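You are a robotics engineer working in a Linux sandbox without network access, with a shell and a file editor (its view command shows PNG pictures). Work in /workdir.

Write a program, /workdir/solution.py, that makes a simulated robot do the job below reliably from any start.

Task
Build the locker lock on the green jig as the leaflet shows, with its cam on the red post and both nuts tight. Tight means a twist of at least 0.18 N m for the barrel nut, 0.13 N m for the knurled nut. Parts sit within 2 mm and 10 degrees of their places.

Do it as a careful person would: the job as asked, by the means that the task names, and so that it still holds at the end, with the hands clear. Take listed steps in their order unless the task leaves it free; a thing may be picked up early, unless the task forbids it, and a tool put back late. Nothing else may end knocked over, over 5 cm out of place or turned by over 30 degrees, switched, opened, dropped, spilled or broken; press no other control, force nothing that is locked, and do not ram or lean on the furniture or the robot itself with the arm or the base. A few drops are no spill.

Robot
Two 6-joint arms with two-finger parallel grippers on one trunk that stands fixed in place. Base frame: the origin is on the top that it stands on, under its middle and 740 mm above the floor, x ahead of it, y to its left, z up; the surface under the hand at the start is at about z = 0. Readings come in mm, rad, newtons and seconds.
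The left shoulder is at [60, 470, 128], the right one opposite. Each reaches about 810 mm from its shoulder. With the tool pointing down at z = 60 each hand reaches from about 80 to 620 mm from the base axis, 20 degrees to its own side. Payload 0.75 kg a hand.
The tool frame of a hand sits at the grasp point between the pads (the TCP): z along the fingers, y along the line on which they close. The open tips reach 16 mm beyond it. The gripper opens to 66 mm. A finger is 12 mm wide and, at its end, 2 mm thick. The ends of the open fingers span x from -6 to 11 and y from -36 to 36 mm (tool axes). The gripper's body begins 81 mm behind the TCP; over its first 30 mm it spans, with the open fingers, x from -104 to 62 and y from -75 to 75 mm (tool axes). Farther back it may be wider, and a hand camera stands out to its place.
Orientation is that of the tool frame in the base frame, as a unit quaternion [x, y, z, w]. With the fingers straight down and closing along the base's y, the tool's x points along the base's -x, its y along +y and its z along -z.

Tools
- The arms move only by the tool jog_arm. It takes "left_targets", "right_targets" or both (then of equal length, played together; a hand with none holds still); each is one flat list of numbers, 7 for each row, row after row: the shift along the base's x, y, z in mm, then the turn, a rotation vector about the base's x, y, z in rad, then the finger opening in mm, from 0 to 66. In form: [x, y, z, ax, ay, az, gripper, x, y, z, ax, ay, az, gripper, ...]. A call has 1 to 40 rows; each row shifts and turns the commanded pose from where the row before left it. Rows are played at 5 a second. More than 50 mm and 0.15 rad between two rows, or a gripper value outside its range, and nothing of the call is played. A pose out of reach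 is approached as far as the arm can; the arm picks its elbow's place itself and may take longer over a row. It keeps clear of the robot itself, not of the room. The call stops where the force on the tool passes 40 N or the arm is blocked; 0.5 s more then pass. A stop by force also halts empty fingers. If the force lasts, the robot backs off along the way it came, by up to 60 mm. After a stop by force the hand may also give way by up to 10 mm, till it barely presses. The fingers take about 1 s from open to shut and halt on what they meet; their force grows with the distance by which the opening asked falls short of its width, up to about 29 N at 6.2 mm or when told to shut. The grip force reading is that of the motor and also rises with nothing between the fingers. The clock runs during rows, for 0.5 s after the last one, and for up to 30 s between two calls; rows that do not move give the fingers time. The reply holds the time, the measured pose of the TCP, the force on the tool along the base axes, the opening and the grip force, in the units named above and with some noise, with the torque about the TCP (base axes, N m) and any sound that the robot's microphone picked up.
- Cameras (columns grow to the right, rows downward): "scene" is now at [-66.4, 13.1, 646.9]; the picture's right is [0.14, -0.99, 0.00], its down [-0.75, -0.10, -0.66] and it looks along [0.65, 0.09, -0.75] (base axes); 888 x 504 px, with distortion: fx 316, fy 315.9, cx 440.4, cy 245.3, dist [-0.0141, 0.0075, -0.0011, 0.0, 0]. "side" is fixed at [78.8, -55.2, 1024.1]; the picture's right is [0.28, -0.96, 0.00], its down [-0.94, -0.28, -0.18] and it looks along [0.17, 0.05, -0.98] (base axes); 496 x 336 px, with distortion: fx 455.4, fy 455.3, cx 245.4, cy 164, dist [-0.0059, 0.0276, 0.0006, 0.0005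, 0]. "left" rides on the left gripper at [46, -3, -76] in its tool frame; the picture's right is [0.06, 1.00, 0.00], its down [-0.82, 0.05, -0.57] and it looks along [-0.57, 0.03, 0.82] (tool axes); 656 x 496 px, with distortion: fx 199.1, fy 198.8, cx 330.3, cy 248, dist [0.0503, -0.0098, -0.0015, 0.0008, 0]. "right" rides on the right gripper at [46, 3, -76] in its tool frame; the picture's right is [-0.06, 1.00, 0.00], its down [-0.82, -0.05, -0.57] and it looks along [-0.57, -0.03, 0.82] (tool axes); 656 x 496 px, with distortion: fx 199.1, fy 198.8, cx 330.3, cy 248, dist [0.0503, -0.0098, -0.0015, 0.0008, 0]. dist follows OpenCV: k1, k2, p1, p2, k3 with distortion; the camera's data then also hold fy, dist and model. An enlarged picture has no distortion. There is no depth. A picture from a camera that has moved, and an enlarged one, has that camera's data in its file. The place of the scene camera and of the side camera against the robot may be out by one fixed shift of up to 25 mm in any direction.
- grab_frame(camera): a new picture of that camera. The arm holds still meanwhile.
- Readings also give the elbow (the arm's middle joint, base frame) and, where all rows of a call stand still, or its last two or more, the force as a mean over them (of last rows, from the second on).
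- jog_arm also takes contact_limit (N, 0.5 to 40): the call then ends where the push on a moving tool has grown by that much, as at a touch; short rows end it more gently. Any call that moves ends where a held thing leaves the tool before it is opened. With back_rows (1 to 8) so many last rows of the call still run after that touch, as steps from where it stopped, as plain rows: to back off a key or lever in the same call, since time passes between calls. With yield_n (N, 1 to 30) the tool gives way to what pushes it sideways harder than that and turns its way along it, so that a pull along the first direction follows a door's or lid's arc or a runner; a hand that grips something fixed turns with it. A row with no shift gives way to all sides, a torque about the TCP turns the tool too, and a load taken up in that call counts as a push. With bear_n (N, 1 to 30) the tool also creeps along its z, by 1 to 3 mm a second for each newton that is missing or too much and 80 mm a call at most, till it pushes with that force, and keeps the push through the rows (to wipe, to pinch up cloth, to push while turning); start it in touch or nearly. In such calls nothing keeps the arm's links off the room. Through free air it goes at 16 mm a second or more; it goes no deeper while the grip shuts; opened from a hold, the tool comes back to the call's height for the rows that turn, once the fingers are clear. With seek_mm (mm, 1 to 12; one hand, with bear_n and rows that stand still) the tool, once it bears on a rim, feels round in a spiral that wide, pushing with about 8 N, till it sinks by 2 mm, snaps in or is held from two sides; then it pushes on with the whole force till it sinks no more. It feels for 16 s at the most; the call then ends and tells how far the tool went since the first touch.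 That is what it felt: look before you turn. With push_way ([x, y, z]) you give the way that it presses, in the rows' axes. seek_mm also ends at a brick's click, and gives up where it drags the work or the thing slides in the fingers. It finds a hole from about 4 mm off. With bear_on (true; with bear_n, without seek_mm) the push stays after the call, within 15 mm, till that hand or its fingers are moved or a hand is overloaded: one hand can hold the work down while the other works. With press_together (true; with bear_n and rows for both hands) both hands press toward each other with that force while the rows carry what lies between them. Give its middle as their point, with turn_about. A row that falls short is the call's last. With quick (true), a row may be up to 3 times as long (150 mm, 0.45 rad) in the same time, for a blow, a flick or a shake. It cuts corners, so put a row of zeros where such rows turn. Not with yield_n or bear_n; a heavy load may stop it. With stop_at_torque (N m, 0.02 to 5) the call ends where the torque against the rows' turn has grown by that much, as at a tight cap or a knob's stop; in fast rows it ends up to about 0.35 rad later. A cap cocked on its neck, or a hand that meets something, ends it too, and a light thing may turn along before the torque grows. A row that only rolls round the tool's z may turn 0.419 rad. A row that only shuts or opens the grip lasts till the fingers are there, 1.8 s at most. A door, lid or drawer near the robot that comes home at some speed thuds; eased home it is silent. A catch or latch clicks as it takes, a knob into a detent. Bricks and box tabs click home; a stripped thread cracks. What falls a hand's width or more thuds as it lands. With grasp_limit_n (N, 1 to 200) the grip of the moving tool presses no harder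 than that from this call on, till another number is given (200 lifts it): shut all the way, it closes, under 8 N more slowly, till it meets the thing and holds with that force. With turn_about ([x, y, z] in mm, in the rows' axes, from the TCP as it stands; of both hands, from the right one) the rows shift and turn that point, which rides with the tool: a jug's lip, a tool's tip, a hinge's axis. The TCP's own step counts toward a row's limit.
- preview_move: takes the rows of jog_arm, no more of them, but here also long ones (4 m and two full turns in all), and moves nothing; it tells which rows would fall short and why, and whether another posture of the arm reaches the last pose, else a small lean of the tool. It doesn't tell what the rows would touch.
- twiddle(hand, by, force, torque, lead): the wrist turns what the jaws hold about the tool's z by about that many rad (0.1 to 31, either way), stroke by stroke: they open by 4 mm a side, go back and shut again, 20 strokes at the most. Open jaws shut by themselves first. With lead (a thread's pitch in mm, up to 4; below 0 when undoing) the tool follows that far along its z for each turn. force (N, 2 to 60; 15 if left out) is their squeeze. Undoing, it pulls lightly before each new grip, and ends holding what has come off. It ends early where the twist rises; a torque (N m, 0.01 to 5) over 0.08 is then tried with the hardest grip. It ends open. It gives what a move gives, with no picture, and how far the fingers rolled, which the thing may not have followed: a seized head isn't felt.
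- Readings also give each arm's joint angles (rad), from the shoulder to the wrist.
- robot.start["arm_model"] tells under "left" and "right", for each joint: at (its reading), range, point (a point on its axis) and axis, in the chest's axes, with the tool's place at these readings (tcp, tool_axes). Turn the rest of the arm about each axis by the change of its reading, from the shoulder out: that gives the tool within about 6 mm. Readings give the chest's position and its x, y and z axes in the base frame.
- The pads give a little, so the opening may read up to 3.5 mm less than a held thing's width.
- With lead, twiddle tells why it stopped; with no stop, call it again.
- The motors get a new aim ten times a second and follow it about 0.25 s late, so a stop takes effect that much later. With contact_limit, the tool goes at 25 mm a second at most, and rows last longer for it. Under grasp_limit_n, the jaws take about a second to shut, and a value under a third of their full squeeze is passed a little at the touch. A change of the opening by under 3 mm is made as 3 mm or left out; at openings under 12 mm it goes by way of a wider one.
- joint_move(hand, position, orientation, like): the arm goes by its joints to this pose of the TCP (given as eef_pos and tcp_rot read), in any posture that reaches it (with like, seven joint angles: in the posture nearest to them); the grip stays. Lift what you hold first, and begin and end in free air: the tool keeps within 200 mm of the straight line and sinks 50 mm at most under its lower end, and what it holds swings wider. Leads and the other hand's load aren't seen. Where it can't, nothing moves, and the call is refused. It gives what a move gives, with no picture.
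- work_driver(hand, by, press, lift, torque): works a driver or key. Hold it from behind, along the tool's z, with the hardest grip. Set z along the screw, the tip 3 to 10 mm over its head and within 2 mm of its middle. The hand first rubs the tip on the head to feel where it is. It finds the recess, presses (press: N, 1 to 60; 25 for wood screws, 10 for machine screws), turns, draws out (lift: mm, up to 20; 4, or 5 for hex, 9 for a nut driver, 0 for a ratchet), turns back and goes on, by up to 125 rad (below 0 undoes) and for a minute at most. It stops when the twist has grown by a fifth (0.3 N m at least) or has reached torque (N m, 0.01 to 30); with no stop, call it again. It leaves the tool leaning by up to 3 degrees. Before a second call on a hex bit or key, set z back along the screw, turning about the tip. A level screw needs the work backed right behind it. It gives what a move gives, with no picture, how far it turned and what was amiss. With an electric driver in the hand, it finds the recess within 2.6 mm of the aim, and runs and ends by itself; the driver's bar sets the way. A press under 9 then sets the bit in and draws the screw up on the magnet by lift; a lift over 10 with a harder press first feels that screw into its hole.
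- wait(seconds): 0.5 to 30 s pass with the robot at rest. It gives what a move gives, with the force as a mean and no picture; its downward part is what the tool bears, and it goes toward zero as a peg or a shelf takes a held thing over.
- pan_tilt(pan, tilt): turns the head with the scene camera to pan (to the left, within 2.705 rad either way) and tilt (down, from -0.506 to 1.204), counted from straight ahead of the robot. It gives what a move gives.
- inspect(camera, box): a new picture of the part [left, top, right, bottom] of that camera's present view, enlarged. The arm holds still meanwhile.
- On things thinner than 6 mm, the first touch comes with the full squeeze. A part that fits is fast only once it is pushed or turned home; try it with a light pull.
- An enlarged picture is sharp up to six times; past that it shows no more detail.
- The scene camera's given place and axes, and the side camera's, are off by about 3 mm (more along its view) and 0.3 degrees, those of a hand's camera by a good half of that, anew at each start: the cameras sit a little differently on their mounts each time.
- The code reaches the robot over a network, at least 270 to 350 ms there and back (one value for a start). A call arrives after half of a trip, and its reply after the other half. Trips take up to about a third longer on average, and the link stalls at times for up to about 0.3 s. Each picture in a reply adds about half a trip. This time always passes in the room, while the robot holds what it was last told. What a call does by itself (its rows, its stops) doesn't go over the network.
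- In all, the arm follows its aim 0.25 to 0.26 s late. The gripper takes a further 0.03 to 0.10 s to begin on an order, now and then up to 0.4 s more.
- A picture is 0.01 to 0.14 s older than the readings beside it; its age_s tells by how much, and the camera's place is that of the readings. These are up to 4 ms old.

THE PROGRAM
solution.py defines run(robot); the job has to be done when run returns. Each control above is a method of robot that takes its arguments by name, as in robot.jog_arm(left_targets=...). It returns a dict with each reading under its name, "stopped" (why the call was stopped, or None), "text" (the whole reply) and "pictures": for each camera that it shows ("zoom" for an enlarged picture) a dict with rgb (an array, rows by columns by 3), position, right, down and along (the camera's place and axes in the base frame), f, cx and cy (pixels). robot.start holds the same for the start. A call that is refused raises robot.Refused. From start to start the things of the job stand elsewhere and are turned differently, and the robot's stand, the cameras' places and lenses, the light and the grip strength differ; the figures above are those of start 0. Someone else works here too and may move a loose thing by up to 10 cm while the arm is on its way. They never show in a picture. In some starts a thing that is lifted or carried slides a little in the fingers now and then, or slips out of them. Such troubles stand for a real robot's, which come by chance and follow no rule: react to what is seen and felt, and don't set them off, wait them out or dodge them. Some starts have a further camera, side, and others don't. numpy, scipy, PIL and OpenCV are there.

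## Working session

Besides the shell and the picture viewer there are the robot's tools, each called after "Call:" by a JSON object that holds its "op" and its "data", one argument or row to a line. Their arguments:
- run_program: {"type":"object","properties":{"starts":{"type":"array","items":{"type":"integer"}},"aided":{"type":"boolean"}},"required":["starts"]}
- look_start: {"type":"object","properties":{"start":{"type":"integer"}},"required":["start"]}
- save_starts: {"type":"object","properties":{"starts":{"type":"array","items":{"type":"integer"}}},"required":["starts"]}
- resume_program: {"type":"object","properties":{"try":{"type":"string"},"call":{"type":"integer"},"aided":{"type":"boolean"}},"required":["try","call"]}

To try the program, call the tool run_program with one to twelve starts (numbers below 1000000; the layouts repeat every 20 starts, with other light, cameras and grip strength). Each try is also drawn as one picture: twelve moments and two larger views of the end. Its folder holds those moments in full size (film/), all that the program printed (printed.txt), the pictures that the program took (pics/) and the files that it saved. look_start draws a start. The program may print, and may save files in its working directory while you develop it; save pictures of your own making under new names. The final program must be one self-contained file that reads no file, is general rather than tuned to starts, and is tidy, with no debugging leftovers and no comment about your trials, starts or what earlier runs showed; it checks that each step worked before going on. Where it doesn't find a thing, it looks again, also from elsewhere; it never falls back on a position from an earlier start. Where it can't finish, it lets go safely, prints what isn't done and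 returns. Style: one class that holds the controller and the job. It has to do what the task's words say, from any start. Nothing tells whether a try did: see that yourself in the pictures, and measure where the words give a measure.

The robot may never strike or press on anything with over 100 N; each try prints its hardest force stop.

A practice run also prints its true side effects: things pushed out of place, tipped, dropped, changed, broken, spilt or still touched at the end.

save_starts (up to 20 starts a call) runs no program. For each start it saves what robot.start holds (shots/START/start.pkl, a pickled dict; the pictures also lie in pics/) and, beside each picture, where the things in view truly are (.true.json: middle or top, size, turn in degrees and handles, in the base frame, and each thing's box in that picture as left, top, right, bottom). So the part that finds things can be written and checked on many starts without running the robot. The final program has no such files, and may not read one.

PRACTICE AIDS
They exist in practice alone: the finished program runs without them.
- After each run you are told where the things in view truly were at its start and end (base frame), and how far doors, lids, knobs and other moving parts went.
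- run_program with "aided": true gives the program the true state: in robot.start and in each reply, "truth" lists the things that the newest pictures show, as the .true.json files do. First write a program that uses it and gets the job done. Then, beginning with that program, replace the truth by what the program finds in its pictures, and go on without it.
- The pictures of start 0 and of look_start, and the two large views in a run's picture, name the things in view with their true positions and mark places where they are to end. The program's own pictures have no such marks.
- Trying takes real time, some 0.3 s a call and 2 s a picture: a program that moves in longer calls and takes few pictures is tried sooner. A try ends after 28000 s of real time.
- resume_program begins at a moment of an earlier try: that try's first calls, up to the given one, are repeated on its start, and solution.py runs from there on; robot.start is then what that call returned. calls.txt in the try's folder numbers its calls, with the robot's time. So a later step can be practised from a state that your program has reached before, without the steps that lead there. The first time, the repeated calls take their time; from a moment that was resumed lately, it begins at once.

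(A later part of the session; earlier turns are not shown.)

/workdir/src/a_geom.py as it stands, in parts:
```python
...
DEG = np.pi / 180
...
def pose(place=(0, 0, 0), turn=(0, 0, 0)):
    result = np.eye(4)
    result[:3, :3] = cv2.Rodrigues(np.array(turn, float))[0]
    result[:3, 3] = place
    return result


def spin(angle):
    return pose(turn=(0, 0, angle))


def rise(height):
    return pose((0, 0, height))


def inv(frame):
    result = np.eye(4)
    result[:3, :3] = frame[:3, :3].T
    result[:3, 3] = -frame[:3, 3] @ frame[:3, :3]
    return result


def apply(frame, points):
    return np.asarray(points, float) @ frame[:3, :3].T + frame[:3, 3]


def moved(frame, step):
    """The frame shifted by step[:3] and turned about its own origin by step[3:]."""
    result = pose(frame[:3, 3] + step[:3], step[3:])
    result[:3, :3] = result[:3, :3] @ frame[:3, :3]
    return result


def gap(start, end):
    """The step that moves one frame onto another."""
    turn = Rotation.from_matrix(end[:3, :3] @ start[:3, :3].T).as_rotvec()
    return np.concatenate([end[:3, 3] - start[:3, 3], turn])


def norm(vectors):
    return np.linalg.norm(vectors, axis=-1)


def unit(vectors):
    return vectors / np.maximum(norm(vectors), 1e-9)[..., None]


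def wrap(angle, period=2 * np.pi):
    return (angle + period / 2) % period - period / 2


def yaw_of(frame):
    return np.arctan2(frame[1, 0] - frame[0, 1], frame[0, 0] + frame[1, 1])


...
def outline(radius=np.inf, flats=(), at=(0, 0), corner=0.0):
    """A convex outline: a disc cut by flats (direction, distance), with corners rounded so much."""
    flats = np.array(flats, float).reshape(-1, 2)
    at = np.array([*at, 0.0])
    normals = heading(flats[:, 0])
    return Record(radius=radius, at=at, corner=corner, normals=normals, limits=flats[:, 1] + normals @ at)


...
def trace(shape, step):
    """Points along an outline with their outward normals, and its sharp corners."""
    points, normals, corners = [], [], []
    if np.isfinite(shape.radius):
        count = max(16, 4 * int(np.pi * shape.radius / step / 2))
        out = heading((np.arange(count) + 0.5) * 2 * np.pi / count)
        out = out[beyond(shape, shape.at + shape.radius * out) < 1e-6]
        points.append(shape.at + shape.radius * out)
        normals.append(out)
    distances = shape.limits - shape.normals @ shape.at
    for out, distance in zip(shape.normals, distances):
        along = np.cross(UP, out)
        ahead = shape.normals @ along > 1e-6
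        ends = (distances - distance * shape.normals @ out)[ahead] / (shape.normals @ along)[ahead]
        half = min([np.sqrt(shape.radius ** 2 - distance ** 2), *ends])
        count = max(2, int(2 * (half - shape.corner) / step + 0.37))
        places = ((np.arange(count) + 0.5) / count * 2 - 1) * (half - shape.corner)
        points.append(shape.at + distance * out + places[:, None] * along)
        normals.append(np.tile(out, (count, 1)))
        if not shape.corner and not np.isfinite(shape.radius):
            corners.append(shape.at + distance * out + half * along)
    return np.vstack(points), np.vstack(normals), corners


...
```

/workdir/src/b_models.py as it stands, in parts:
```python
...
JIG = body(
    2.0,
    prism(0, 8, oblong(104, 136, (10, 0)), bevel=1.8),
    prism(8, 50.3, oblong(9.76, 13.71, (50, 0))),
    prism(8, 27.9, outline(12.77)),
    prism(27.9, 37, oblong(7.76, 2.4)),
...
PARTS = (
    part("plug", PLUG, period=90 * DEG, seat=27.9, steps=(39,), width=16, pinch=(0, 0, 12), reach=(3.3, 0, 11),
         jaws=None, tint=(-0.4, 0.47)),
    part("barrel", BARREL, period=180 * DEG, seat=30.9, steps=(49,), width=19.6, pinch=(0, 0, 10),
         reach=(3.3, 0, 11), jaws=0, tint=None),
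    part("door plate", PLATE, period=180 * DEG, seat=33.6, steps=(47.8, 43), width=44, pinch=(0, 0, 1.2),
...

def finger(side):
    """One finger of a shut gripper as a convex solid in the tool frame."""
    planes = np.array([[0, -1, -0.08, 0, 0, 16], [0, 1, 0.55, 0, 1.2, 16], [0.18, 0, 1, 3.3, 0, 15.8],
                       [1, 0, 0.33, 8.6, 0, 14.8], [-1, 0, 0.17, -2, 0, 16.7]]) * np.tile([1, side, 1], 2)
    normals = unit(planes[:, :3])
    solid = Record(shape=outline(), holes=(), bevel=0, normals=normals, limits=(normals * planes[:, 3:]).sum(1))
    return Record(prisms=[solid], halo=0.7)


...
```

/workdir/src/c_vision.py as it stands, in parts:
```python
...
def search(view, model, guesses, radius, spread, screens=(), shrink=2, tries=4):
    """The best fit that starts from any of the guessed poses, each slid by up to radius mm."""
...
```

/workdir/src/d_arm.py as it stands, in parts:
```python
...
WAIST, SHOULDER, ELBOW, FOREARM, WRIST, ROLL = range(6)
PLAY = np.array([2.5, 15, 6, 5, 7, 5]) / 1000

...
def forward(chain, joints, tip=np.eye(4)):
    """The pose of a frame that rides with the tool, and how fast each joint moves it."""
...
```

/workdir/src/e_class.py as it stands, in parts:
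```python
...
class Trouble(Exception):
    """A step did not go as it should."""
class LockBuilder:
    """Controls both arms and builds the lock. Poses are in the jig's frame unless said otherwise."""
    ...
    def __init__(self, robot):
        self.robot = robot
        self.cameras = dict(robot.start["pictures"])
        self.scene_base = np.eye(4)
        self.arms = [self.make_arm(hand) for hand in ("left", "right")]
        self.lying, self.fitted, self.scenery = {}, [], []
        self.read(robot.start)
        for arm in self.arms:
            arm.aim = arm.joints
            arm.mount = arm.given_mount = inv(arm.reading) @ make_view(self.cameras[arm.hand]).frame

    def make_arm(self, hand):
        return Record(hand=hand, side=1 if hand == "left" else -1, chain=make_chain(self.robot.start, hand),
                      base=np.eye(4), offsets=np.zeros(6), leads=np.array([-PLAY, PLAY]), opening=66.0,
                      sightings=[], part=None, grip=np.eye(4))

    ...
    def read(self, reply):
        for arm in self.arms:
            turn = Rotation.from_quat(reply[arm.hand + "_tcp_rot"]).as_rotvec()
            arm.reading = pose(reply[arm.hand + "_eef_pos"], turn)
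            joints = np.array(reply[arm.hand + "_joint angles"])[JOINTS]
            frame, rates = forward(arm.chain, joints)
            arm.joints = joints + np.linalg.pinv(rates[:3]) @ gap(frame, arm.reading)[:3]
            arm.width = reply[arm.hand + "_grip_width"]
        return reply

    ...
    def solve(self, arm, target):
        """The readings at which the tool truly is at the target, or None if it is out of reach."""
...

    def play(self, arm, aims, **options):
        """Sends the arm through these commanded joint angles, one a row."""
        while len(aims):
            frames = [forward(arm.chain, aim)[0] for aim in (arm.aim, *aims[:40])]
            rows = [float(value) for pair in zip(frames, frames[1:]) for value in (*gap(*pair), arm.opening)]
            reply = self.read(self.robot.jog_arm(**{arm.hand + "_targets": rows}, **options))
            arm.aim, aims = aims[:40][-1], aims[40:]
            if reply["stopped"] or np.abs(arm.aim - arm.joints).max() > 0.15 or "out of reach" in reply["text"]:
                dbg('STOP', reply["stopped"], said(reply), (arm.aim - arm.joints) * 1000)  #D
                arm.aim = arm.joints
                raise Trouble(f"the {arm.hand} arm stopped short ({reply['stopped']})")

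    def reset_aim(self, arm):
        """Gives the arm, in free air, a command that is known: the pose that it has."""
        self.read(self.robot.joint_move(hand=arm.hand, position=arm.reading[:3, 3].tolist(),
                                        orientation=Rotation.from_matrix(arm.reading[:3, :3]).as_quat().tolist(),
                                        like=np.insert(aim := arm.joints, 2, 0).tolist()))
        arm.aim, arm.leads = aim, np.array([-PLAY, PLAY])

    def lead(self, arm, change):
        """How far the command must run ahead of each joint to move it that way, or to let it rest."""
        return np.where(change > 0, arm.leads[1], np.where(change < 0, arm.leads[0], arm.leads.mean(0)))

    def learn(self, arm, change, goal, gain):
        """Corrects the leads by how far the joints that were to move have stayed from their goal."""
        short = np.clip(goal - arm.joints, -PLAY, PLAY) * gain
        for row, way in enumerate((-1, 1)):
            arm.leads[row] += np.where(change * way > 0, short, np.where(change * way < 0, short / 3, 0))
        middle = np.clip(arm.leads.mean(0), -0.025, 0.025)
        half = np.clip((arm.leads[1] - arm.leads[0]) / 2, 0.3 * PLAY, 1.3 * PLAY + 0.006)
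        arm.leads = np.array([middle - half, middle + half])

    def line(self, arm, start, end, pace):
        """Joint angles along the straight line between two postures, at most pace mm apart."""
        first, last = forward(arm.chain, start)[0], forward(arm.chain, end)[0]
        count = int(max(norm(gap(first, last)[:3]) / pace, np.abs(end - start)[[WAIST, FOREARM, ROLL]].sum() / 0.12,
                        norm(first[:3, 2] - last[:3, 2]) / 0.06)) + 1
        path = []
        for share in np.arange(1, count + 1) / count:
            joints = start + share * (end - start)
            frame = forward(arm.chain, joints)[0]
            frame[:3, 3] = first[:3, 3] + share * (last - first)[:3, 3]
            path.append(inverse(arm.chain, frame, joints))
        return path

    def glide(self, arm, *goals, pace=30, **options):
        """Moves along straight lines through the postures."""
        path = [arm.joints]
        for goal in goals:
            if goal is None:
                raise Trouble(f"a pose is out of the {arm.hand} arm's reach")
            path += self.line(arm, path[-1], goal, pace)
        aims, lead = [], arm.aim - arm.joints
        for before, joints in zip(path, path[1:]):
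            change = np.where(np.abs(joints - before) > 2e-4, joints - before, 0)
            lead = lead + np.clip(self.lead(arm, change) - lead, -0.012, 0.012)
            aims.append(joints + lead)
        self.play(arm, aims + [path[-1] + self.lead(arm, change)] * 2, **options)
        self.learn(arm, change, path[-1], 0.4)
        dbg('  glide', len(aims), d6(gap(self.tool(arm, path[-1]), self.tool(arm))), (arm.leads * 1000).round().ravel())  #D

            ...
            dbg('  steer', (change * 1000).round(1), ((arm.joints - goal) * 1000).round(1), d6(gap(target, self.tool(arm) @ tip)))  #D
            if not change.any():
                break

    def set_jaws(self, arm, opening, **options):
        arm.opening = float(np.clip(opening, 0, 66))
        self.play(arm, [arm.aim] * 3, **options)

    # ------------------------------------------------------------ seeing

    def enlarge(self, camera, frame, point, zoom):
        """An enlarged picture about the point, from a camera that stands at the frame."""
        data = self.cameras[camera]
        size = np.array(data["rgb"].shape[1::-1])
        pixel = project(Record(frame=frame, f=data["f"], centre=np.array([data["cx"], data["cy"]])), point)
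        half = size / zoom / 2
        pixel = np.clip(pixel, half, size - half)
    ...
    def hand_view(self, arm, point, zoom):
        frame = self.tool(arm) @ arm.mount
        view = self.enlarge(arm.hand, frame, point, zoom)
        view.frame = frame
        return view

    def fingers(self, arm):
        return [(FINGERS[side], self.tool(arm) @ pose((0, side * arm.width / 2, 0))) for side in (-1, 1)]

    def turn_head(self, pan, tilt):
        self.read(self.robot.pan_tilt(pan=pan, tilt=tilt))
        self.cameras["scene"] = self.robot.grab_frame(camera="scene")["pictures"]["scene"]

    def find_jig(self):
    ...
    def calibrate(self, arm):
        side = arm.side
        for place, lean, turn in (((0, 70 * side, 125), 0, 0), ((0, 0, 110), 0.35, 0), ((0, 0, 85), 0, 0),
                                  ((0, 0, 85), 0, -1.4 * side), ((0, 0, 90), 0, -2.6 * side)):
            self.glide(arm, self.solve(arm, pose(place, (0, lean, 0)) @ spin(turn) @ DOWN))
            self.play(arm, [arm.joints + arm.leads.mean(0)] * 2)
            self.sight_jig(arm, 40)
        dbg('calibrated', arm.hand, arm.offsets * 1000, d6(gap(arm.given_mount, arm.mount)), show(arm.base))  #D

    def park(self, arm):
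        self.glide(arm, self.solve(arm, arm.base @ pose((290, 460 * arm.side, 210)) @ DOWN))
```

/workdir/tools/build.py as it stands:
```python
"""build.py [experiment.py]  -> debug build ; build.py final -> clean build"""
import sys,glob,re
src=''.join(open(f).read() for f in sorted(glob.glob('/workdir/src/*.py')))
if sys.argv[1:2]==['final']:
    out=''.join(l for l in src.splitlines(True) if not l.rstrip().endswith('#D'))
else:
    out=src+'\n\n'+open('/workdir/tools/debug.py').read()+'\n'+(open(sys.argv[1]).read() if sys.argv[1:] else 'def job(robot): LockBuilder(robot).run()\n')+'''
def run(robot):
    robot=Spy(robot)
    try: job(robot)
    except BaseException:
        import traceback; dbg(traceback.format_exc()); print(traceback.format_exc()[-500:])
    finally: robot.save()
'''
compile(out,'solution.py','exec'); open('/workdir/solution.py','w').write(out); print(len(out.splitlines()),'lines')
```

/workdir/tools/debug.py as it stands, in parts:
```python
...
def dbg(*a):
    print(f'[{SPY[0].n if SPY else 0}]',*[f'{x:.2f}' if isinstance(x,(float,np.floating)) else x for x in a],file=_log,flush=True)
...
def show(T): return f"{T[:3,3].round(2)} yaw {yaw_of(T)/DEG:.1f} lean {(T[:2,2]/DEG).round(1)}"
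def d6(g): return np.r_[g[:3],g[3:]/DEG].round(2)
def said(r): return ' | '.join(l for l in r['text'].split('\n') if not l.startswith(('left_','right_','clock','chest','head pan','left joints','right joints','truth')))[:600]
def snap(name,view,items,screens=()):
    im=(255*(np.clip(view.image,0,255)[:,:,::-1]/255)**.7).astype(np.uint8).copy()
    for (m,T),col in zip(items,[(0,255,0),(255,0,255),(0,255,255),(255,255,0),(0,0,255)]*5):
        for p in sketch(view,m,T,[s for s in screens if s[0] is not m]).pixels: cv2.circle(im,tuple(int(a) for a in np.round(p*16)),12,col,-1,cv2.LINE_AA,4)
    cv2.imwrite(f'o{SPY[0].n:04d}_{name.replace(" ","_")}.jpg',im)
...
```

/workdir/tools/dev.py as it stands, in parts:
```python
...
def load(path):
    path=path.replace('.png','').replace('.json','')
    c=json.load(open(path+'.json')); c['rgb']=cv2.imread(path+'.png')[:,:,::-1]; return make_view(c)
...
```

View /tmp/a.png

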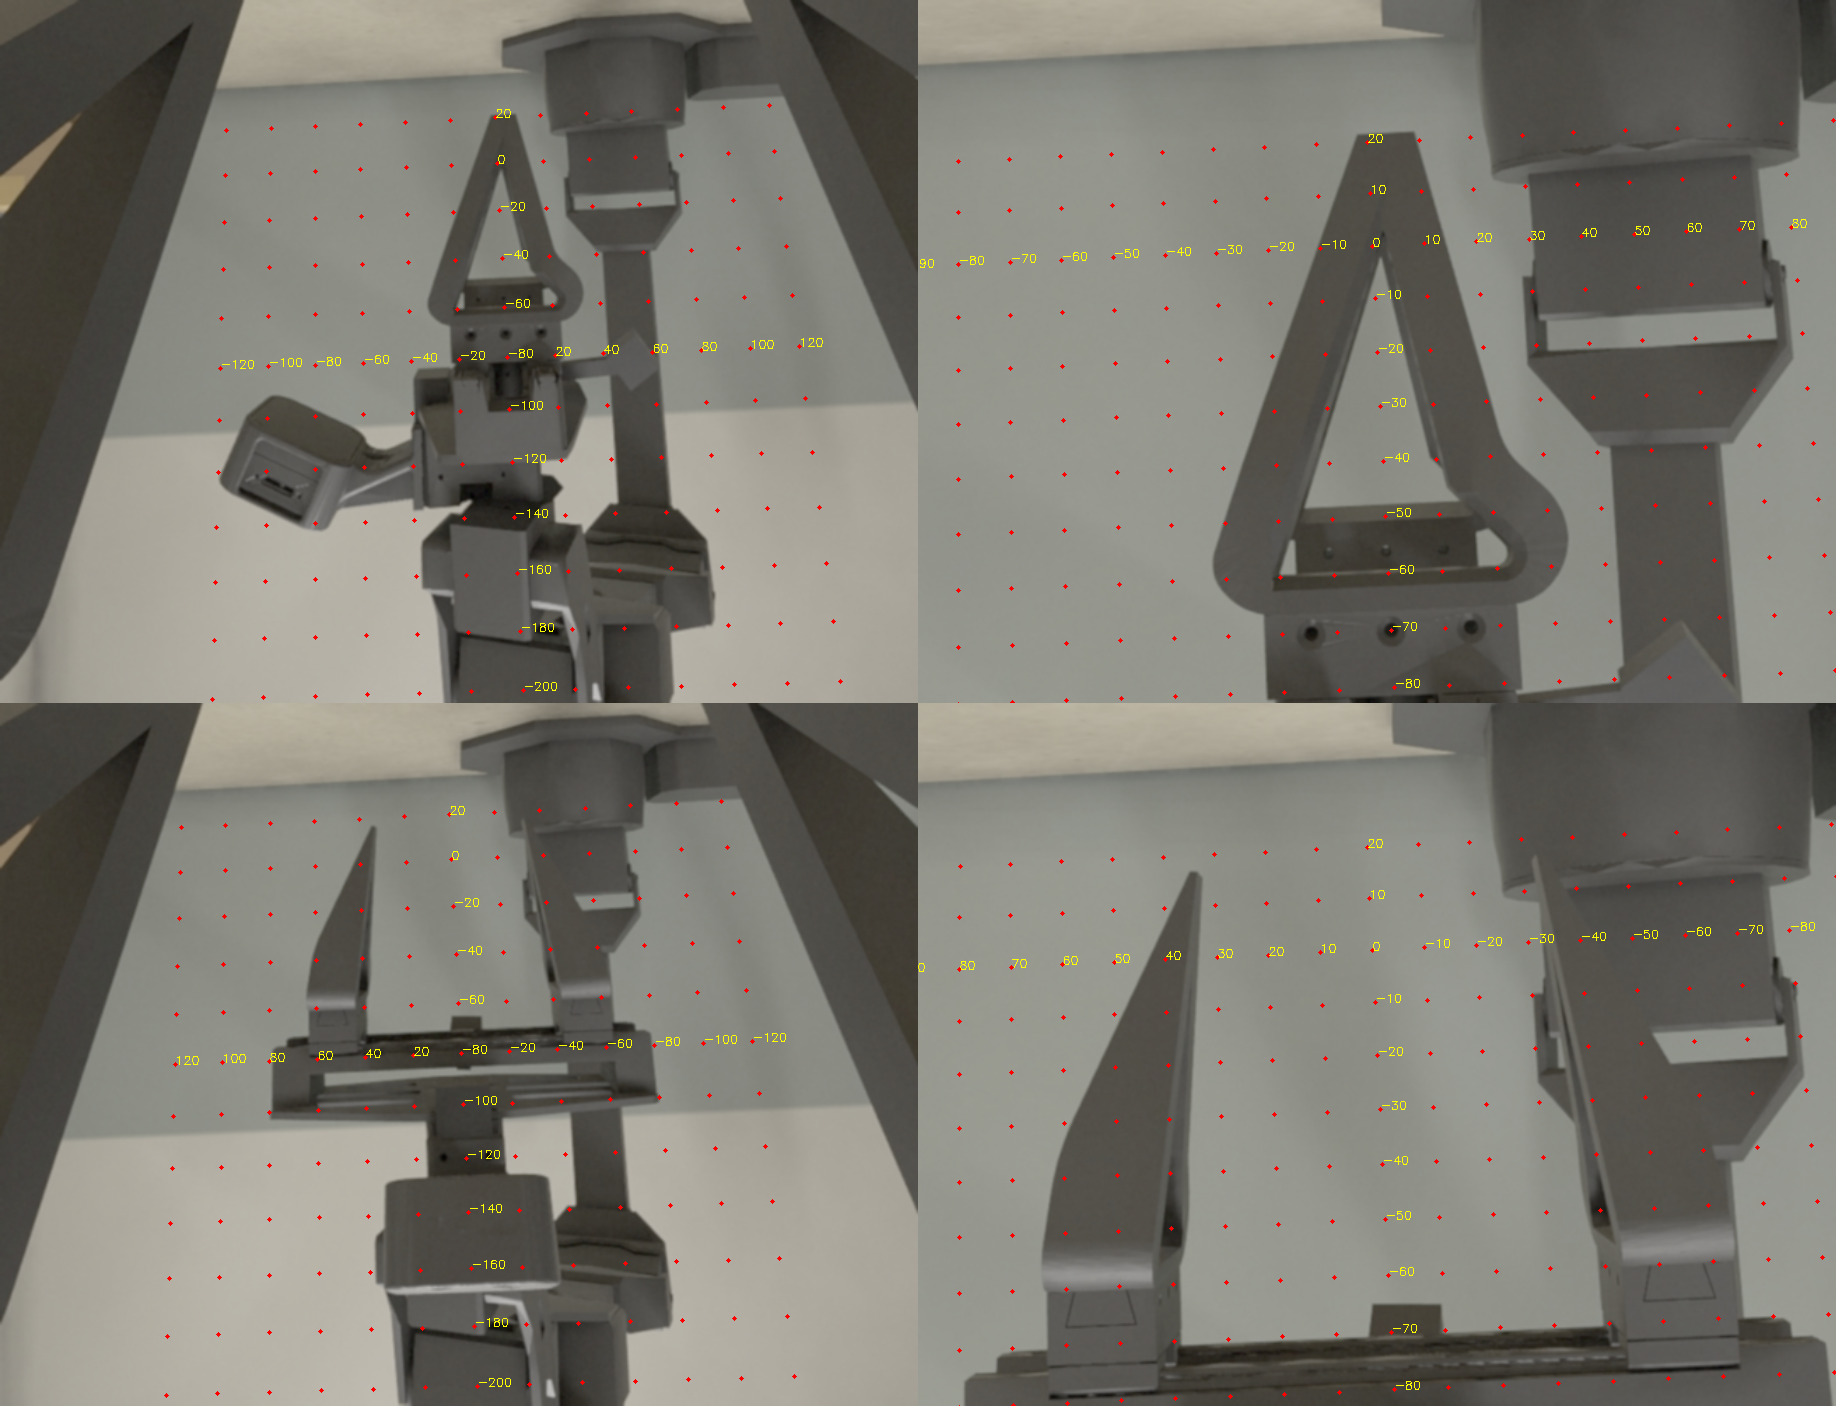

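```bash
cd /workdir; python - <<'E'
import re
p='src/b_models.py'; s=open(p).read()
s=s[:s.index('def finger(side)')]+'''def convex(*planes):
    """A model of one convex solid. Each plane is given by its outward normal and one of its points."""
    planes = np.array(planes, float)
    normals = unit(planes[:, 0])
    solid = Record(shape=outline(), holes=(), bevel=0, normals=normals, limits=(normals * planes[:, 1]).sum(1))
    return Record(prisms=[solid], halo=0.7)


def lattice(*spans):
    return np.stack(np.meshgrid(*(np.linspace(low, high, int((high - low) / 15) + 2) for low, high in spans)),
                    -1).reshape(-1, 3)


# The gripper, in the tool frame.
DOWN = pose(turn=(0, np.pi, 0))
FINGERS = {side: convex(((0, -side, -0.06), (0, 0, 16)), ((0, side, 0.39), (0, 1.5 * side, 16)),
                        ((1, 0, 0.28), (8.2, 0, 16)), ((-1, 0, 0.39), (-1.7, 0, 16)), ((0, 0, 1), (0, 0, 16)))
           for side in (-1, 1)}
FINGER_POINTS = np.array([(x, y, 16 - back) for back in (0, 3, 6, 10, 15, 21, 28, 36, 45, 55, 66)
                          for x in np.linspace(-1.7 - 0.39 * back, 8.2 + 0.3 * back, 5)
                          for y in (0.06 * back, 1.5 + 0.39 * back)])
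HAND_POINTS = np.vstack([lattice((-20, 20), (-75, 75), (-100, -76)), lattice((42, 62), (-7, 7), (-88, -74)),
                         lattice((-100, -60), (-22, 22), (-104, -90)), lattice((-113, -99), (-22, 22), (-135, -116)),
                         lattice((-38, 32), (-30, 30), (-140, -126)), lattice((-35, 35), (-35, 35), (-225, -211))])


def hand_points(opening):
    one = FINGER_POINTS + (0, opening / 2, 0)
    return np.vstack([one, one * (1, -1, 1)])


def distance(things, points):
    """How far each point lies outside the nearest of the things, which are (model, pose)."""
    result = np.full(points.shape[:-1], np.inf)
    for model, frame in things:
        local = apply(inv(frame), points)
        for solid in model.prisms:
            outside = np.maximum((local @ solid.normals.T - solid.limits).max(-1),
                                 norm((local - solid.shape.at)[..., :2]) - solid.shape.radius)
            result = np.minimum(result, outside)
    return result


'''
open(p,'w').write(s)
p='src/a_geom.py'; s=open(p).read()
a=s.index("    distances = shape.limits"); b=s.index("    return np.vstack(points), np.vstack(normals), corners")
s=s[:a]+s[a:b].replace('distances','depths').replace('distance','depth')+s[b:]
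open(p,'w').write(s)
p='src/d_arm.py'; s=open(p).read()
s=s.replace("PLAY = np.array([2.5, 15, 6, 5, 7, 5]) / 1000","# How far the command must run ahead of each joint before its friction lets it move.\nFRICTION = np.array([2, 17.5, 5, 4.5, 4.5, 3.5]) / 1000")
open(p,'w').write(s)
p='src/e_class.py'; s=open(p).read()
s=s.replace("leads=np.array([-PLAY, PLAY]), ","bias=np.zeros(6), ").replace("            arm.aim = arm.joints\n            arm.mount","            arm.command = arm.reading\n            arm.mount")
s=s.replace('''            arm.joints = joints + np.linalg.pinv(rates[:3]) @ gap(frame, arm.reading)[:3]
''','''            trust = rates.T / np.repeat([0.06, 0.0008], 3) ** 2
            arm.joints = joints + np.linalg.solve(trust @ rates + np.eye(6) / 0.0006 ** 2,
                                                  trust @ gap(frame, arm.reading))
''')
a=s.index("    def play("); b=s.index("    def line(")
s=s[:a]+'''    def play(self, arm, aims, **options):
        """Sends the arm through these commanded joint angles, one a row."""
        for first in range(0, len(aims), 40):
            rows = []
            for aim in aims[first:first + 40]:
                step = gap(arm.command, forward(arm.chain, aim)[0])
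                step = np.r_[step[:3].round(1), step[3:].round(3)]
                arm.command = moved(arm.command, step)
                rows += [*step.tolist(), arm.opening]
            reply = self.read(self.robot.jog_arm(**{arm.hand + "_targets": rows}, **options))
            if said(reply): dbg('SAID', said(reply))  #D
            if reply["stopped"] or "out of reach" in reply["text"]:
                dbg('STOP', reply["stopped"], (aim - arm.joints) * 1000)  #D
                arm.command = arm.reading
                raise Trouble(f"the {arm.hand} arm stopped short ({reply['stopped']})")

    def reset_command(self, arm):
        """Gives the arm, in free air, a command that is known: the one that keeps it where it is."""
        aim = self.aim(arm, arm.joints)
        arm.command = forward(arm.chain, aim)[0]
        self.read(self.robot.joint_move(hand=arm.hand, position=arm.command[:3, 3].tolist(),
                                        orientation=Rotation.from_matrix(arm.command[:3, :3]).as_quat().tolist(),
                                        like=np.insert(aim, 2, 0).tolist()))

    def aim(self, arm, joints, change=0):
        """The command that, against sag and friction, brings the joints there by this change or holds them."""
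        wrist = apply(forward(arm.chain, joints)[0], (0, 0, -200)) - arm.chain.points[SHOULDER]
        sag = np.array([0, norm(wrist[:2]) * 4.7e-5, 0.0095, 0, 0, 0])
        return joints - sag + arm.bias + np.sign(change) * FRICTION

    def learn(self, arm, goal, gain):
        """Corrects the commands by how far the joints have come to rest from their goal."""
        arm.bias = np.clip(arm.bias + gain * np.clip(goal - arm.joints, -0.006, 0.006), -0.02, 0.02)

'''+s[b:]
a=s.index("        aims, lead = [], arm.aim"); b=s.index("    # ------------------------------------------------------------ seeing")
s=s[:a]+'''        ways, aims = np.zeros(6), []
        for before, joints in zip(path, path[1:]):
            ways = np.clip(ways + joints - before, -0.003, 0.003)
            aims.append(self.aim(arm, joints, np.fix(ways / 0.002)))
        self.play(arm, aims + aims[-1:] * 2, **options)
        self.learn(arm, path[-1], 0.1)
        dbg('  glide', len(aims), d6(gap(self.tool(arm, path[-1]), self.tool(arm))), (arm.bias * 1000).round())  #D

    def correction(self, arm, target, tip, slack=0.25):
        """The change of as few joints as will do that brings the tip frame to the target."""
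        error, rates = gap(self.tool(arm) @ tip, target), self.rates(arm, tip)
        change = np.linalg.solve(rates, error)
        rest = [joint for joint in (ELBOW, FOREARM) if abs(change[joint]) < 0.016]
        used = [WAIST, SHOULDER, WRIST, ROLL]
        change[used] += np.linalg.solve(rates[[0, 1, 2, 5]][:, used], rates[[0, 1, 2, 5]][:, rest] @ change[rest])
        change[rest] = 0
        effects = np.abs(change) * np.maximum(norm(rates[:3].T), 30) * (1, 0.5, 1, 1, 1, 1)
        return np.where(effects > slack, change, 0)

    def steer(self, arm, target, tip=np.eye(4), slack=0.5):
        """Nudges the joints in free air till the tip frame, which rides with the tool, is at the target."""
        for attempt in range(8):
            error = gap(self.tool(arm) @ tip, target)
            if max(norm(error[:2]), abs(error[2]) / 1.5, 25 * norm(error[3:])) < slack * (1 + attempt / 10):
                break
            change = self.correction(arm, target, tip)
            goal = arm.joints + change
            self.play(arm, [self.aim(arm, goal, change)])
            self.learn(arm, goal, 0.15)
            dbg('  steer', (change * 1000).round(), ((arm.joints - goal) * 1000).round(), d6(gap(target, self.tool(arm) @ tip)))  #D

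    def set_jaws(self, arm, opening, **options):
        arm.opening = float(np.clip(opening, 0, 66))
        self.play(arm, [self.aim(arm, arm.joints)] * 4, **options)

'''+s[b:]
s=s.replace("            self.play(arm, [arm.joints + arm.leads.mean(0)] * 2)\n","")
open(p,'w').write(s)
E
cat > src/f_job.py <<'E'
    # ------------------------------------------------------------ picking

    def pick(self, arm, part, place, turn):
        grip = pose(part.reach) @ inv(DOWN) @ spin(-turn) @ inv(pose(part.pinch))
        arm.opening = min(66, part.width + 14)
        top = pose((*place[:2, 3], 0)) @ inv(pose(place[:3, 3])) @ place @ inv(grip)
        self.glide(arm, self.solve(arm, rise(100) @ top), self.solve(arm, rise(part.model.height + 15) @ place @ inv(grip)))
        for radius, zoom, height in ((18, 2.5, 5), (3, 3.5, 0)):
            view = self.hand_view(arm, apply(place, part.pinch), zoom if part.width < 40 else 2)
            turns = np.arange(0, part.period, 15 * DEG) if height and part.period and part.period < 4 and part.width < 40 else [0]
            found = search(view, part.model, [place @ spin(a) for a in turns], radius, (9, 9, 1.5, .005, .005, .2), self.fingers(arm), tries=6)
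            dbg('look', part.name, found.score, show(found.pose), d6(gap(place, found.pose))); snap('look', view, [(part.model, found.pose)], self.fingers(arm))  #D
            place = found.pose @ spin(wrap(yaw_of(inv(place) @ found.pose), part.period or 1e-6) - yaw_of(inv(place) @ found.pose))
            if height:
                self.glide(arm, self.solve(arm, rise(height) @ place @ inv(grip)), pace=10)
        self.steer(arm, place @ inv(grip))
        before = inv(self.tool(arm)) @ place
        self.set_jaws(arm, 0)
        self.set_jaws(arm, 0)
        dbg('width', arm.width, self.robot.last[arm.hand + '_grasp_force'], d6(gap(grip, before)), d6(gap(grip, inv(self.tool(arm)) @ place)))  #D
        arm.part, arm.grip = part, inv(self.tool(arm)) @ place
        arm.grip[1, 3] = grip[1, 3]
        self.glide(arm, self.solve(arm, rise(100) @ top))
        self.check_grip(arm)

    def check_grip(self, arm):
        part, tool = arm.part, self.tool(arm)
        view = self.hand_view(arm, apply(tool @ arm.grip, (0, 0, part.pinch[2] - 4)), 4 if part.width < 40 else 2)
        found = search(view, part.model, [tool @ arm.grip], 3, (2, 2, 1, .08, .08, .08), self.fingers(arm))
        dbg('grip', found.score, d6(gap(arm.grip, inv(tool) @ found.pose)), 'doubt', d6(found.doubt), 'width', arm.width); snap('grip', view, [(part.model, found.pose), (JIG, np.eye(4)), *self.fitted], self.fingers(arm) + [(part.model, found.pose), *self.fitted])  #D
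        arm.grip = inv(tool) @ found.pose
        return view

    def held(self, arm):
        return self.tool(arm) @ arm.grip

    def sink(self, arm, target):
        """Lowers the held part along the target's axis. Tells whether it got there or is borne before."""
        stalls = 0
        while (height := self.held(arm)[2, 3] - target[2, 3]) > 0.4 and stalls < 2:
            step = min(height + 0.5, 2.0 + stalls)
            change = self.correction(arm, rise(height - step) @ target, arm.grip)
            self.play(arm, [self.aim(arm, arm.joints + change, change)])
            stalls = stalls + 1 if self.held(arm)[2, 3] - target[2, 3] > height - 0.35 else 0
            dbg('  sink', (change * 1000).round(), show(self.held(arm)), self.robot.last[arm.hand + '_force'][2])  #D
        return stalls < 2

    def wiggle(self, arm, target, radius, twist):
        """Circles the held part about the target's axis while it bears lightly."""
        rates, used = self.rates(arm, arm.grip), [WAIST, SHOULDER, WRIST, ROLL]
        error = gap(self.held(arm), target)[[0, 1, 2, 5]] * (1, 1, 0, 1)
        aims, before = [], np.zeros(6)
        for angle, share in zip(np.arange(8) * 2 * np.pi / 6, [1] * 7 + [0]):
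            change = np.zeros(6)
            sway = share * np.array([radius * np.cos(angle), radius * np.sin(angle), 0, twist * np.sin(2 * angle)])
            change[used] = np.linalg.solve(rates[[0, 1, 2, 5]][:, used], error + sway - (0, 0, 2.5, 0))
            aims.append(self.aim(arm, arm.joints + change, change - before * (np.arange(6) != SHOULDER)))
            before = change
        self.play(arm, aims)
        dbg('  wiggle', radius, show(self.held(arm)), self.robot.last[arm.hand + '_force'][2])  #D

    def insert(self, arm, target):
        for radius in (0.6, 1.0, 1.4, 1.9, 2.5):
            if self.sink(arm, target):
                return True
            self.wiggle(arm, target, radius, radius * 0.03)
        return self.sink(arm, target)

    def bring(self, arm, target, top):
        self.glide(arm, self.solve(arm, rise(100 - target[2, 3]) @ target @ inv(arm.grip)),
                   self.solve(arm, rise(top + 5 - target[2, 3]) @ target @ inv(arm.grip)), pace=20)
        self.check_grip(arm)
        self.steer(arm, rise(top + 2 - target[2, 3]) @ target, arm.grip)

    def release(self, arm):
        part, place = arm.part, self.held(arm)
        self.set_jaws(arm, part.width + 8)
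        arm.part = None
        self.glide(arm, self.solve(arm, rise(8) @ self.tool(arm)), pace=5)
        view = self.hand_view(arm, (0, 0, 42), 4 if part.width < 40 else 2)
        screens = self.fingers(arm) + self.fitted
        found = search(view, part.model, [place], 4, (1, 1, 2, .05, .05, .08), screens)
        dbg('released', found.score, show(found.pose)); snap('rel', view, [(part.model, found.pose)], screens)  #D
        self.fitted.append((part.model, found.pose))
        self.glide(arm, self.solve(arm, rise(50) @ self.tool(arm)))
E
cat > exp/common.py <<'E'
NAMES=dict(zip([p.name for p in PARTS],['locker plug','threaded barrel','door plate','large washer','barrel nut','drive washer','locking cam','knurled nut']))
def true_pose(robot,arm,part):
    t=robot.truth[NAMES[part.name]]; yaw=t['yaw']*DEG+(0 if part.name in('plug','barrel nut') else np.pi/2)
    return arm.base@pose((*t['centre'][:2],t['foot_top_z'][0]))@spin(yaw)@pose((-22.6 if part.name=='cam' else 0,0,0))
def dump(b,name):
    pickle.dump({k:v for k,v in vars(b).items() if k!='robot'},open(name+'.pkl','wb')); dbg('DUMP',name,'call',b.robot.n); print('DUMP',name,b.robot.n)
def restore(robot,path):
    b=LockBuilder.__new__(LockBuilder); vars(b).update(pickle.load(open('/workdir/runs/'+path+'.pkl','rb'))); b.robot=robot
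    for a in b.arms:
        if a.part: a.part=[p for p in PARTS if p.name==a.part.name][0]
    return b
def grab(b,arm,part):
    place=true_pose(b.robot,arm,part); y=yaw_of(place)
    turn=-y if part.jaws is None else wrap(part.jaws+y,min(part.period,np.pi))-y
    b.pick(arm,part,place,turn)
    y=yaw_of(b.held(arm)); return rise(part.seat)@spin(y-wrap(y,part.period or 1e-6))
E
cat > exp/e3.py <<'E'
exec(open('/workdir/exp/common.py').read())
def job(robot):
    b=LockBuilder(robot)
    for a in b.arms: b.reset_command(a); b.park(a)
    b.turn_head(0,1.1); b.find_jig(); L,R=b.arms
    b.calibrate(R); b.park(R); b.calibrate(L); dump(b,'cal')
    T=grab(b,L,PARTS[0]); b.bring(L,T,39); dump(b,'plug')
    ok=b.insert(L,T); b.check_grip(L)
    if not ok:
        b.glide(L,b.solve(L,rise(8)@b.tool(L))); T=T@spin(-np.pi/2); b.bring(L,T,39); ok=b.insert(L,T); b.check_grip(L)
    dump(b,'in')
    if ok: b.release(L); dump(b,'done')
E
python tools/build.py exp/e3.py
```

```text
920 lines
```

Call:
{"op": "run_program", "data": {
  "starts": [16],
  "aided": true
}}

```text
start 16: the program ran to its end; ended at 100 s after 57 calls; force stops 0; side effects: none; picture: runs/011_start16/film.png
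truly, at the start (base frame, mm): locker plug middle [349.0, 94.0, 17.0], turned 71.0 degrees; threaded barrel middle [368.0, -171.0, 9.0], turned -136.0 degrees; door plate middle [126.0, 157.0, 21.0], turned -78.0 degrees; large washer middle [218.0, -140.0, 20.0], turned -86.0 degrees; drive washer middle [222.0, -195.0, 20.0], turned -86.0 degrees; locking cam middle [244.0, -249.0, 21.0], turned -86.0 degrees; barrel nut middle [151.0, -152.0, 4.0], turned 40.0 degrees; knurled nut middle [357.0, -246.0, 5.0], turned -51.0 degrees; leaflet middle [525.0, -75.0, 133.0], turned -88.0 degrees; washer board middle [248.0, -193.0, 10.0], turned -86.0 degrees; locker parts board middle [154.0, 163.0, 10.0], turned -78.0 degrees; sealed carton middle [570.0, 424.0, 98.0], turned -99.0 degrees
truly, at the end (base frame, mm): locker plug middle [215.0, -10.0, 45.0], turned 90.0 degrees; threaded barrel middle [368.0, -171.0, 9.0], turned -136.0 degrees; door plate middle [126.0, 157.0, 21.0], turned -78.0 degrees; large washer middle [218.0, -140.0, 20.0], turned -86.0 degrees; drive washer middle [222.0, -195.0, 20.0], turned -86.0 degrees; locking cam middle [244.0, -249.0, 21.0], turned -86.0 degrees; barrel nut middle [151.0, -152.0, 4.0], turned 40.0 degrees; knurled nut middle [357.0, -246.0, 5.0], turned -51.0 degrees; locker parts board middle [154.0, 163.0, 10.0], turned -78.0 degrees; washer board middle [248.0, -193.0, 10.0], turned -86.0 degrees; leaflet middle [525.0, -75.0, 133.0], turned -88.0 degrees; sealed carton middle [570.0, -460.0, 33.0], turned -86.0 degrees; sealed carton middle [570.0, -775.0, 33.0], turned -94.0 degrees
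DUMP cal 29
DUMP plug 46
DUMP in 53
DUMP done 57
```

```bash
cd /workdir; cat > tools/last <<'E'
#!/bin/sh
ls -d /workdir/runs/* | tail -1
E
chmod +x tools/last; cat $(tools/last)/debug.txt | tr -s ' '
```

```text
[2] glide 16 [ 0.68 -0.91 2.99 0.06 -0.83 0.08] [-1. 1. 0. 0. 0. -1.]
[4] glide 14 [ 0.39 -0.35 3.03 0.25 -0.74 -0.05] [ 0. 1. 0. -0. 0. 0.]
[8] jig [221.71 -17.89 12.71] yaw -0.4 lean [-0. -0.] 0.72
[9] glide 19 [ 0.63 -0.5 -0.58 -0.21 -0.14 0.13] [0. 0. 0. 0. 0. 1.]
[10] sight right [-3.17 11.89 -2.58] yaw 1.3 lean [-2.6 0.4] 0.74
[11] glide 6 [-0.56 -0.58 0.75 0.21 -0.26 0.22] [ 0. 1. -0. 0. 1. 1.]
[12] sight right [-0.29 -0.1 -0.41] yaw 0.0 lean [0. 0.] 0.78
[13] glide 6 [ 0.25 1.46 -0.73 -0.09 -0.24 -0.06] [0. 0. 0. 1. 0. 0.]
[14] sight right [-0.57 -0.07 -0.95] yaw 0.0 lean [-0.1 -0.1] 0.75
[15] glide 12 [-0.2 1.31 -0.69 0.25 0.29 -0.2 ] [0. 0. 1. 0. 1. 0.]
[16] sight right [-1.75 0.74 -0.11] yaw -0.0 lean [-0.2 -0.2] 0.73
[17] glide 11 [ 0.48 -0.99 -1.26 -0.48 -0.09 0.05] [ 0. -0. 1. 1. 0. 0.]
[18] sight right [-0.35 0.03 -0.28] yaw -0.1 lean [ 0. -0.] 0.77
[18] calibrated right [ 0. -4.13 -0.22 41.36 17.55 -5.3 ] [-0.07 -1.28 -0.35 -0.09 0.13 0. ] [-204.64 8.6 0. ] yaw -0.6 lean [0. 0.]
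[19] glide 22 [-0.49 0.78 -1.26 0.16 0.18 -0.26] [ 0. -0. 0. 0. 0. -0.]
[20] glide 20 [-0.91 0.91 -0.91 0.1 0.12 0.12] [-1. 1. -0. 0. 0. -1.]
[21] sight left [-4.2 11.09 -4. ] yaw 0.9 lean [ 0. -0.7] 0.67
[22] glide 6 [-0.59 -0.1 0.6 0.01 -0.11 -0.16] [-1. 1. -0. 0. 0. -1.]
[23] sight left [-1.43 0.53 -1.1 ] yaw -0.0 lean [-0.1 -0.2] 0.73
[24] glide 6 [ 1.72 -0.59 -1.66 0.17 -0.33 -0.19] [-1. 0. 0. 1. 0. -1.]
[25] sight left [ 0.36 -0.2 -0.21] yaw -0.0 lean [-0.2 0. ] 0.67
[26] glide 12 [-1.36 0.74 -1.66 0.42 0.37 0.19] [-1. -0. 1. 0. -0. -1.]
[27] sight left [ 2.41 0.84 -0.08] yaw -0.1 lean [-0.1 -0.1] 0.71
[28] glide 11 [ 0.57 0.74 -1.48 0.3 -0.16 -0.15] [-1. -0. 0. 1. -0. -1.]
[29] sight left [ 0.48 -0.07 -0.17] yaw -0.0 lean [-0. -0.2] 0.70
[29] calibrated left [ 0. -1.61 1.16 9.32 -9.28 -11.11] [ 1.11 -0.91 -3.07 -0.08 -0.15 0. ] [-214.7 11.1 0. ] yaw 0.0 lean [0. 0.]
[29] DUMP cal call 29
[30] glide 24 [ 1.68 -1.77 2.13 -0.54 -0.06 0.25] [-1. -0. 1. 0. -0. -1.]
[31] look plug 0.57 [135.16 103.12 -0.62] yaw 69.6 lean [-0. 0.1] [ 0.89 -2.08 -0.62 -0.09 -0.03 -1.43]
[32] glide 5 [ 2.51 -0.62 2.16 -0.2 -0.24 0.22] [-0. -0. 2. 0. -1. -1.]
[33] look plug 0.63 [135.11 103.43 -0.14] yaw 70.6 lean [-0.1 0.1] [-0.06 0.31 0.48 0.03 -0.03 1.06]
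[34] steer [ 3. 14. 0. 0. 5. 18.] [-1. 1. -0. -0. 7. -4.] [-0.33 1.54 -0.25 0.96 0.7 -0.14]
[35] steer [ 1. 0. 0. 0. -7. 0.] [-1. 2. -1. 1. 1. -2.] [ 0.26 0.56 -1.23 0.74 0.59 -0.24]
[36] steer [ 1. -3. 0. 0. 0. 0.] [-1. 2. -0. 4. -0. 0.] [-0.29 -0.09 -0.95 0.57 0.72 -0.15]
[38] width 14.80 32.50 [-0.57 -0.14 -0.91 0.57 -0.72 -0.15] [-0.03 0.5 -0.11 0.45 -0.62 -0.15]
[39] glide 4 [-0.37 -0. -2.51 0.48 0.4 -0.22] [ 0. -2. 2. -0. -2. 0.]
[40] grip 0.67 [-0.15 -0.04 -0.29 0.03 0.02 0.33] doubt [0.06 0.04 0.21 0.1 0.14 0.63] width 14.80
[41] glide 12 [-0.1 -1.7 3.02 -0.75 0.11 -0.23] [ 0. -1. 2. -1. -2. 1.]
[42] grip 0.70 [-0.01 0.01 0.07 -0.02 0.09 -0.19] doubt [0.06 0.04 0.2 0.1 0.13 0.6 ] width 14.80
[43] steer [-2. 12. 0. 0. 4. 0.] [ 2. -6. 1. -0. -4. -1.] [-0.48 -1.46 2.79 -0.43 0.3 -0.1 ]
[44] steer [-2. 6. 0. 0. 4. 0.] [-0. -6. 1. 1. -3. -0.] [ 0.3 -0.84 2.58 -0.37 0.35 0.02]
[45] steer [0. 5. 0. 0. 2. 0.] [ 0. 1. -0. -0. 3. 0.] [-0.35 0.57 -0.26 0.21 0.53 0.01]
[46] steer [ 0. 0. 0. 0. -3. 0.] [-0. 1. -0. 1. 1. -0.] [-0.46 0.02 -0.44 0.09 0.57 0.02]
[46] DUMP plug call 46
[47] sink [-1. 4. 0. 0. -2. 0.] [ 0.29 -1.32 39.98] yaw 90.0 lean [0.4 0.2] 3.50
[48] sink [0. 4. 0. 0. 4. 0.] [ 0.04 -0.51 38.65] yaw 90.0 lean [ 0.5 -0.1] 1.10
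[49] sink [0. 4. 0. 0. 0. 0.] [-0.12 0.13 36.02] yaw 90.1 lean [ 0.7 -0.4] 2.40
[50] sink [ 0. -6. 17. 0. -22. 0.] [ 0.37 -0.38 31.78] yaw 90.0 lean [ 0.5 -0. ] -0.70
[51] sink [0. 4. 0. 0. 0. 0.] [ 0.03 0.21 29.23] yaw 90.0 lean [ 0.6 -0.3] -1.20
[52] sink [ 0. 4. 0. 0. -2. 0.] [-0.28 0.19 27.44] yaw 90.0 lean [ 0.6 -0.5] 0.10
[53] grip 0.68 [-0.01 0.02 0.01 -0.07 0.01 -0.11] doubt [0.06 0.05 0.21 0.1 0.13 0.57] width 14.80
[53] DUMP in call 53
[55] glide 2 [ 0.26 0.21 -2.6 0.44 0.16 0. ] [ 0. -0. 3. -1. -2. 1.]
[56] released 0.66 [ 0.02 0.04 27.26] yaw 90.3 lean [-0. -0.]
[57] glide 2 [-0.84 0.94 -3.33 0.42 0.15 0.23] [ 0. -1. 2. -1. -2. 1.]
[57] DUMP done call 57
[57] calls 57 real 123 in robot 119
```

```bash
cd /workdir; cat > exp/e4.py <<'E'
exec(open('/workdir/exp/common.py').read())
def job(robot):
    b=restore(robot,'011_start16/done'); L,R=b.arms
    robot.truth={t['name']:t for t in pickle.load(open('/workdir/runs/011_start16/log.pkl','rb'))[0][2]['truth']}
    for a,i in ((R,1),(L,2),(R,3),(R,4)):
        if i<4: b.park(L if a is R else R)
        T=grab(b,a,PARTS[i]); b.bring(a,T,63); b.glide(a,b.solve(a,rise(PARTS[i].steps[0]+5-T[2,3])@T@inv(a.grip)),pace=4); b.check_grip(a)
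        ok=b.insert(a,T) if i<4 else b.sink(a,T); b.check_grip(a); dump(b,f'in{i}')
        if i<4: b.release(a)
E
python tools/build.py exp/e4.py
```

```text
917 lines
```

Call:
{"op": "resume_program", "data": {
  "try": "011_start16",
  "call": 57,
  "aided": true
}}

```text
start 16: the program ran to its end; ended at 154 s after 32 calls; force stops 0; side effects: none; picture: runs/012_start16/film.png
truly, at the start (base frame, mm): locker plug middle [349.0, 94.0, 17.0], turned 71.0 degrees; threaded barrel middle [368.0, -171.0, 9.0], turned -136.0 degrees; door plate middle [126.0, 157.0, 21.0], turned -78.0 degrees; large washer middle [218.0, -140.0, 20.0], turned -86.0 degrees; drive washer middle [222.0, -195.0, 20.0], turned -86.0 degrees; locking cam middle [244.0, -249.0, 21.0], turned -86.0 degrees; barrel nut middle [151.0, -152.0, 4.0], turned 40.0 degrees; knurled nut middle [357.0, -246.0, 5.0], turned -51.0 degrees; leaflet middle [525.0, -75.0, 133.0], turned -88.0 degrees; washer board middle [248.0, -193.0, 10.0], turned -86.0 degrees; locker parts board middle [154.0, 163.0, 10.0], turned -78.0 degrees; sealed carton middle [570.0, 424.0, 98.0], turned -99.0 degrees
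truly, at the end (base frame, mm): locker plug middle [215.0, -10.0, 45.0], turned 90.0 degrees; threaded barrel middle [215.0, -9.0, 40.0], turned -90.0 degrees; door plate middle [126.0, 157.0, 21.0], turned -78.0 degrees; large washer middle [218.0, -140.0, 20.0], turned -86.0 degrees; drive washer middle [222.0, -195.0, 20.0], turned -86.0 degrees; locking cam middle [244.0, -249.0, 21.0], turned -86.0 degrees; barrel nut middle [151.0, -152.0, 4.0], turned 40.0 degrees; knurled nut middle [357.0, -246.0, 5.0], turned -51.0 degrees; locker parts board middle [154.0, 163.0, 10.0], turned -78.0 degrees; sealed carton middle [570.0, -460.0, 33.0], turned -86.0 degrees; washer board middle [248.0, -193.0, 10.0], turned -86.0 degrees; sealed carton middle [570.0, 424.0, 98.0], turned -99.0 degrees; sealed carton middle [570.0, 430.0, 33.0], turned -94.0 degrees
DUMP in1 26
^^^^^^^^^^^^^^^^^^^^^^^^^^^^^^^^^^^^^^^^^^^^^^^^^^^^^^^^^^^^^^
  File "solution.py", line 681, in glide
    self.play(arm, aims + aims[-1:] * 2, **options)
    ~~~~~~~~~^^^^^^^^^^^^^^^^^^^^^^^^^^^^^^^^^^^^^^
  File "solution.py", line 637, in play
    raise Trouble(f"the {arm.hand} arm stopped short ({reply['stopped']})")
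<run_path>.Trouble: the left arm stopped short (stopped in row 7 (left hand): the arm was blocked (upper arm on something outside); the commanded pose is now the measured one)
```

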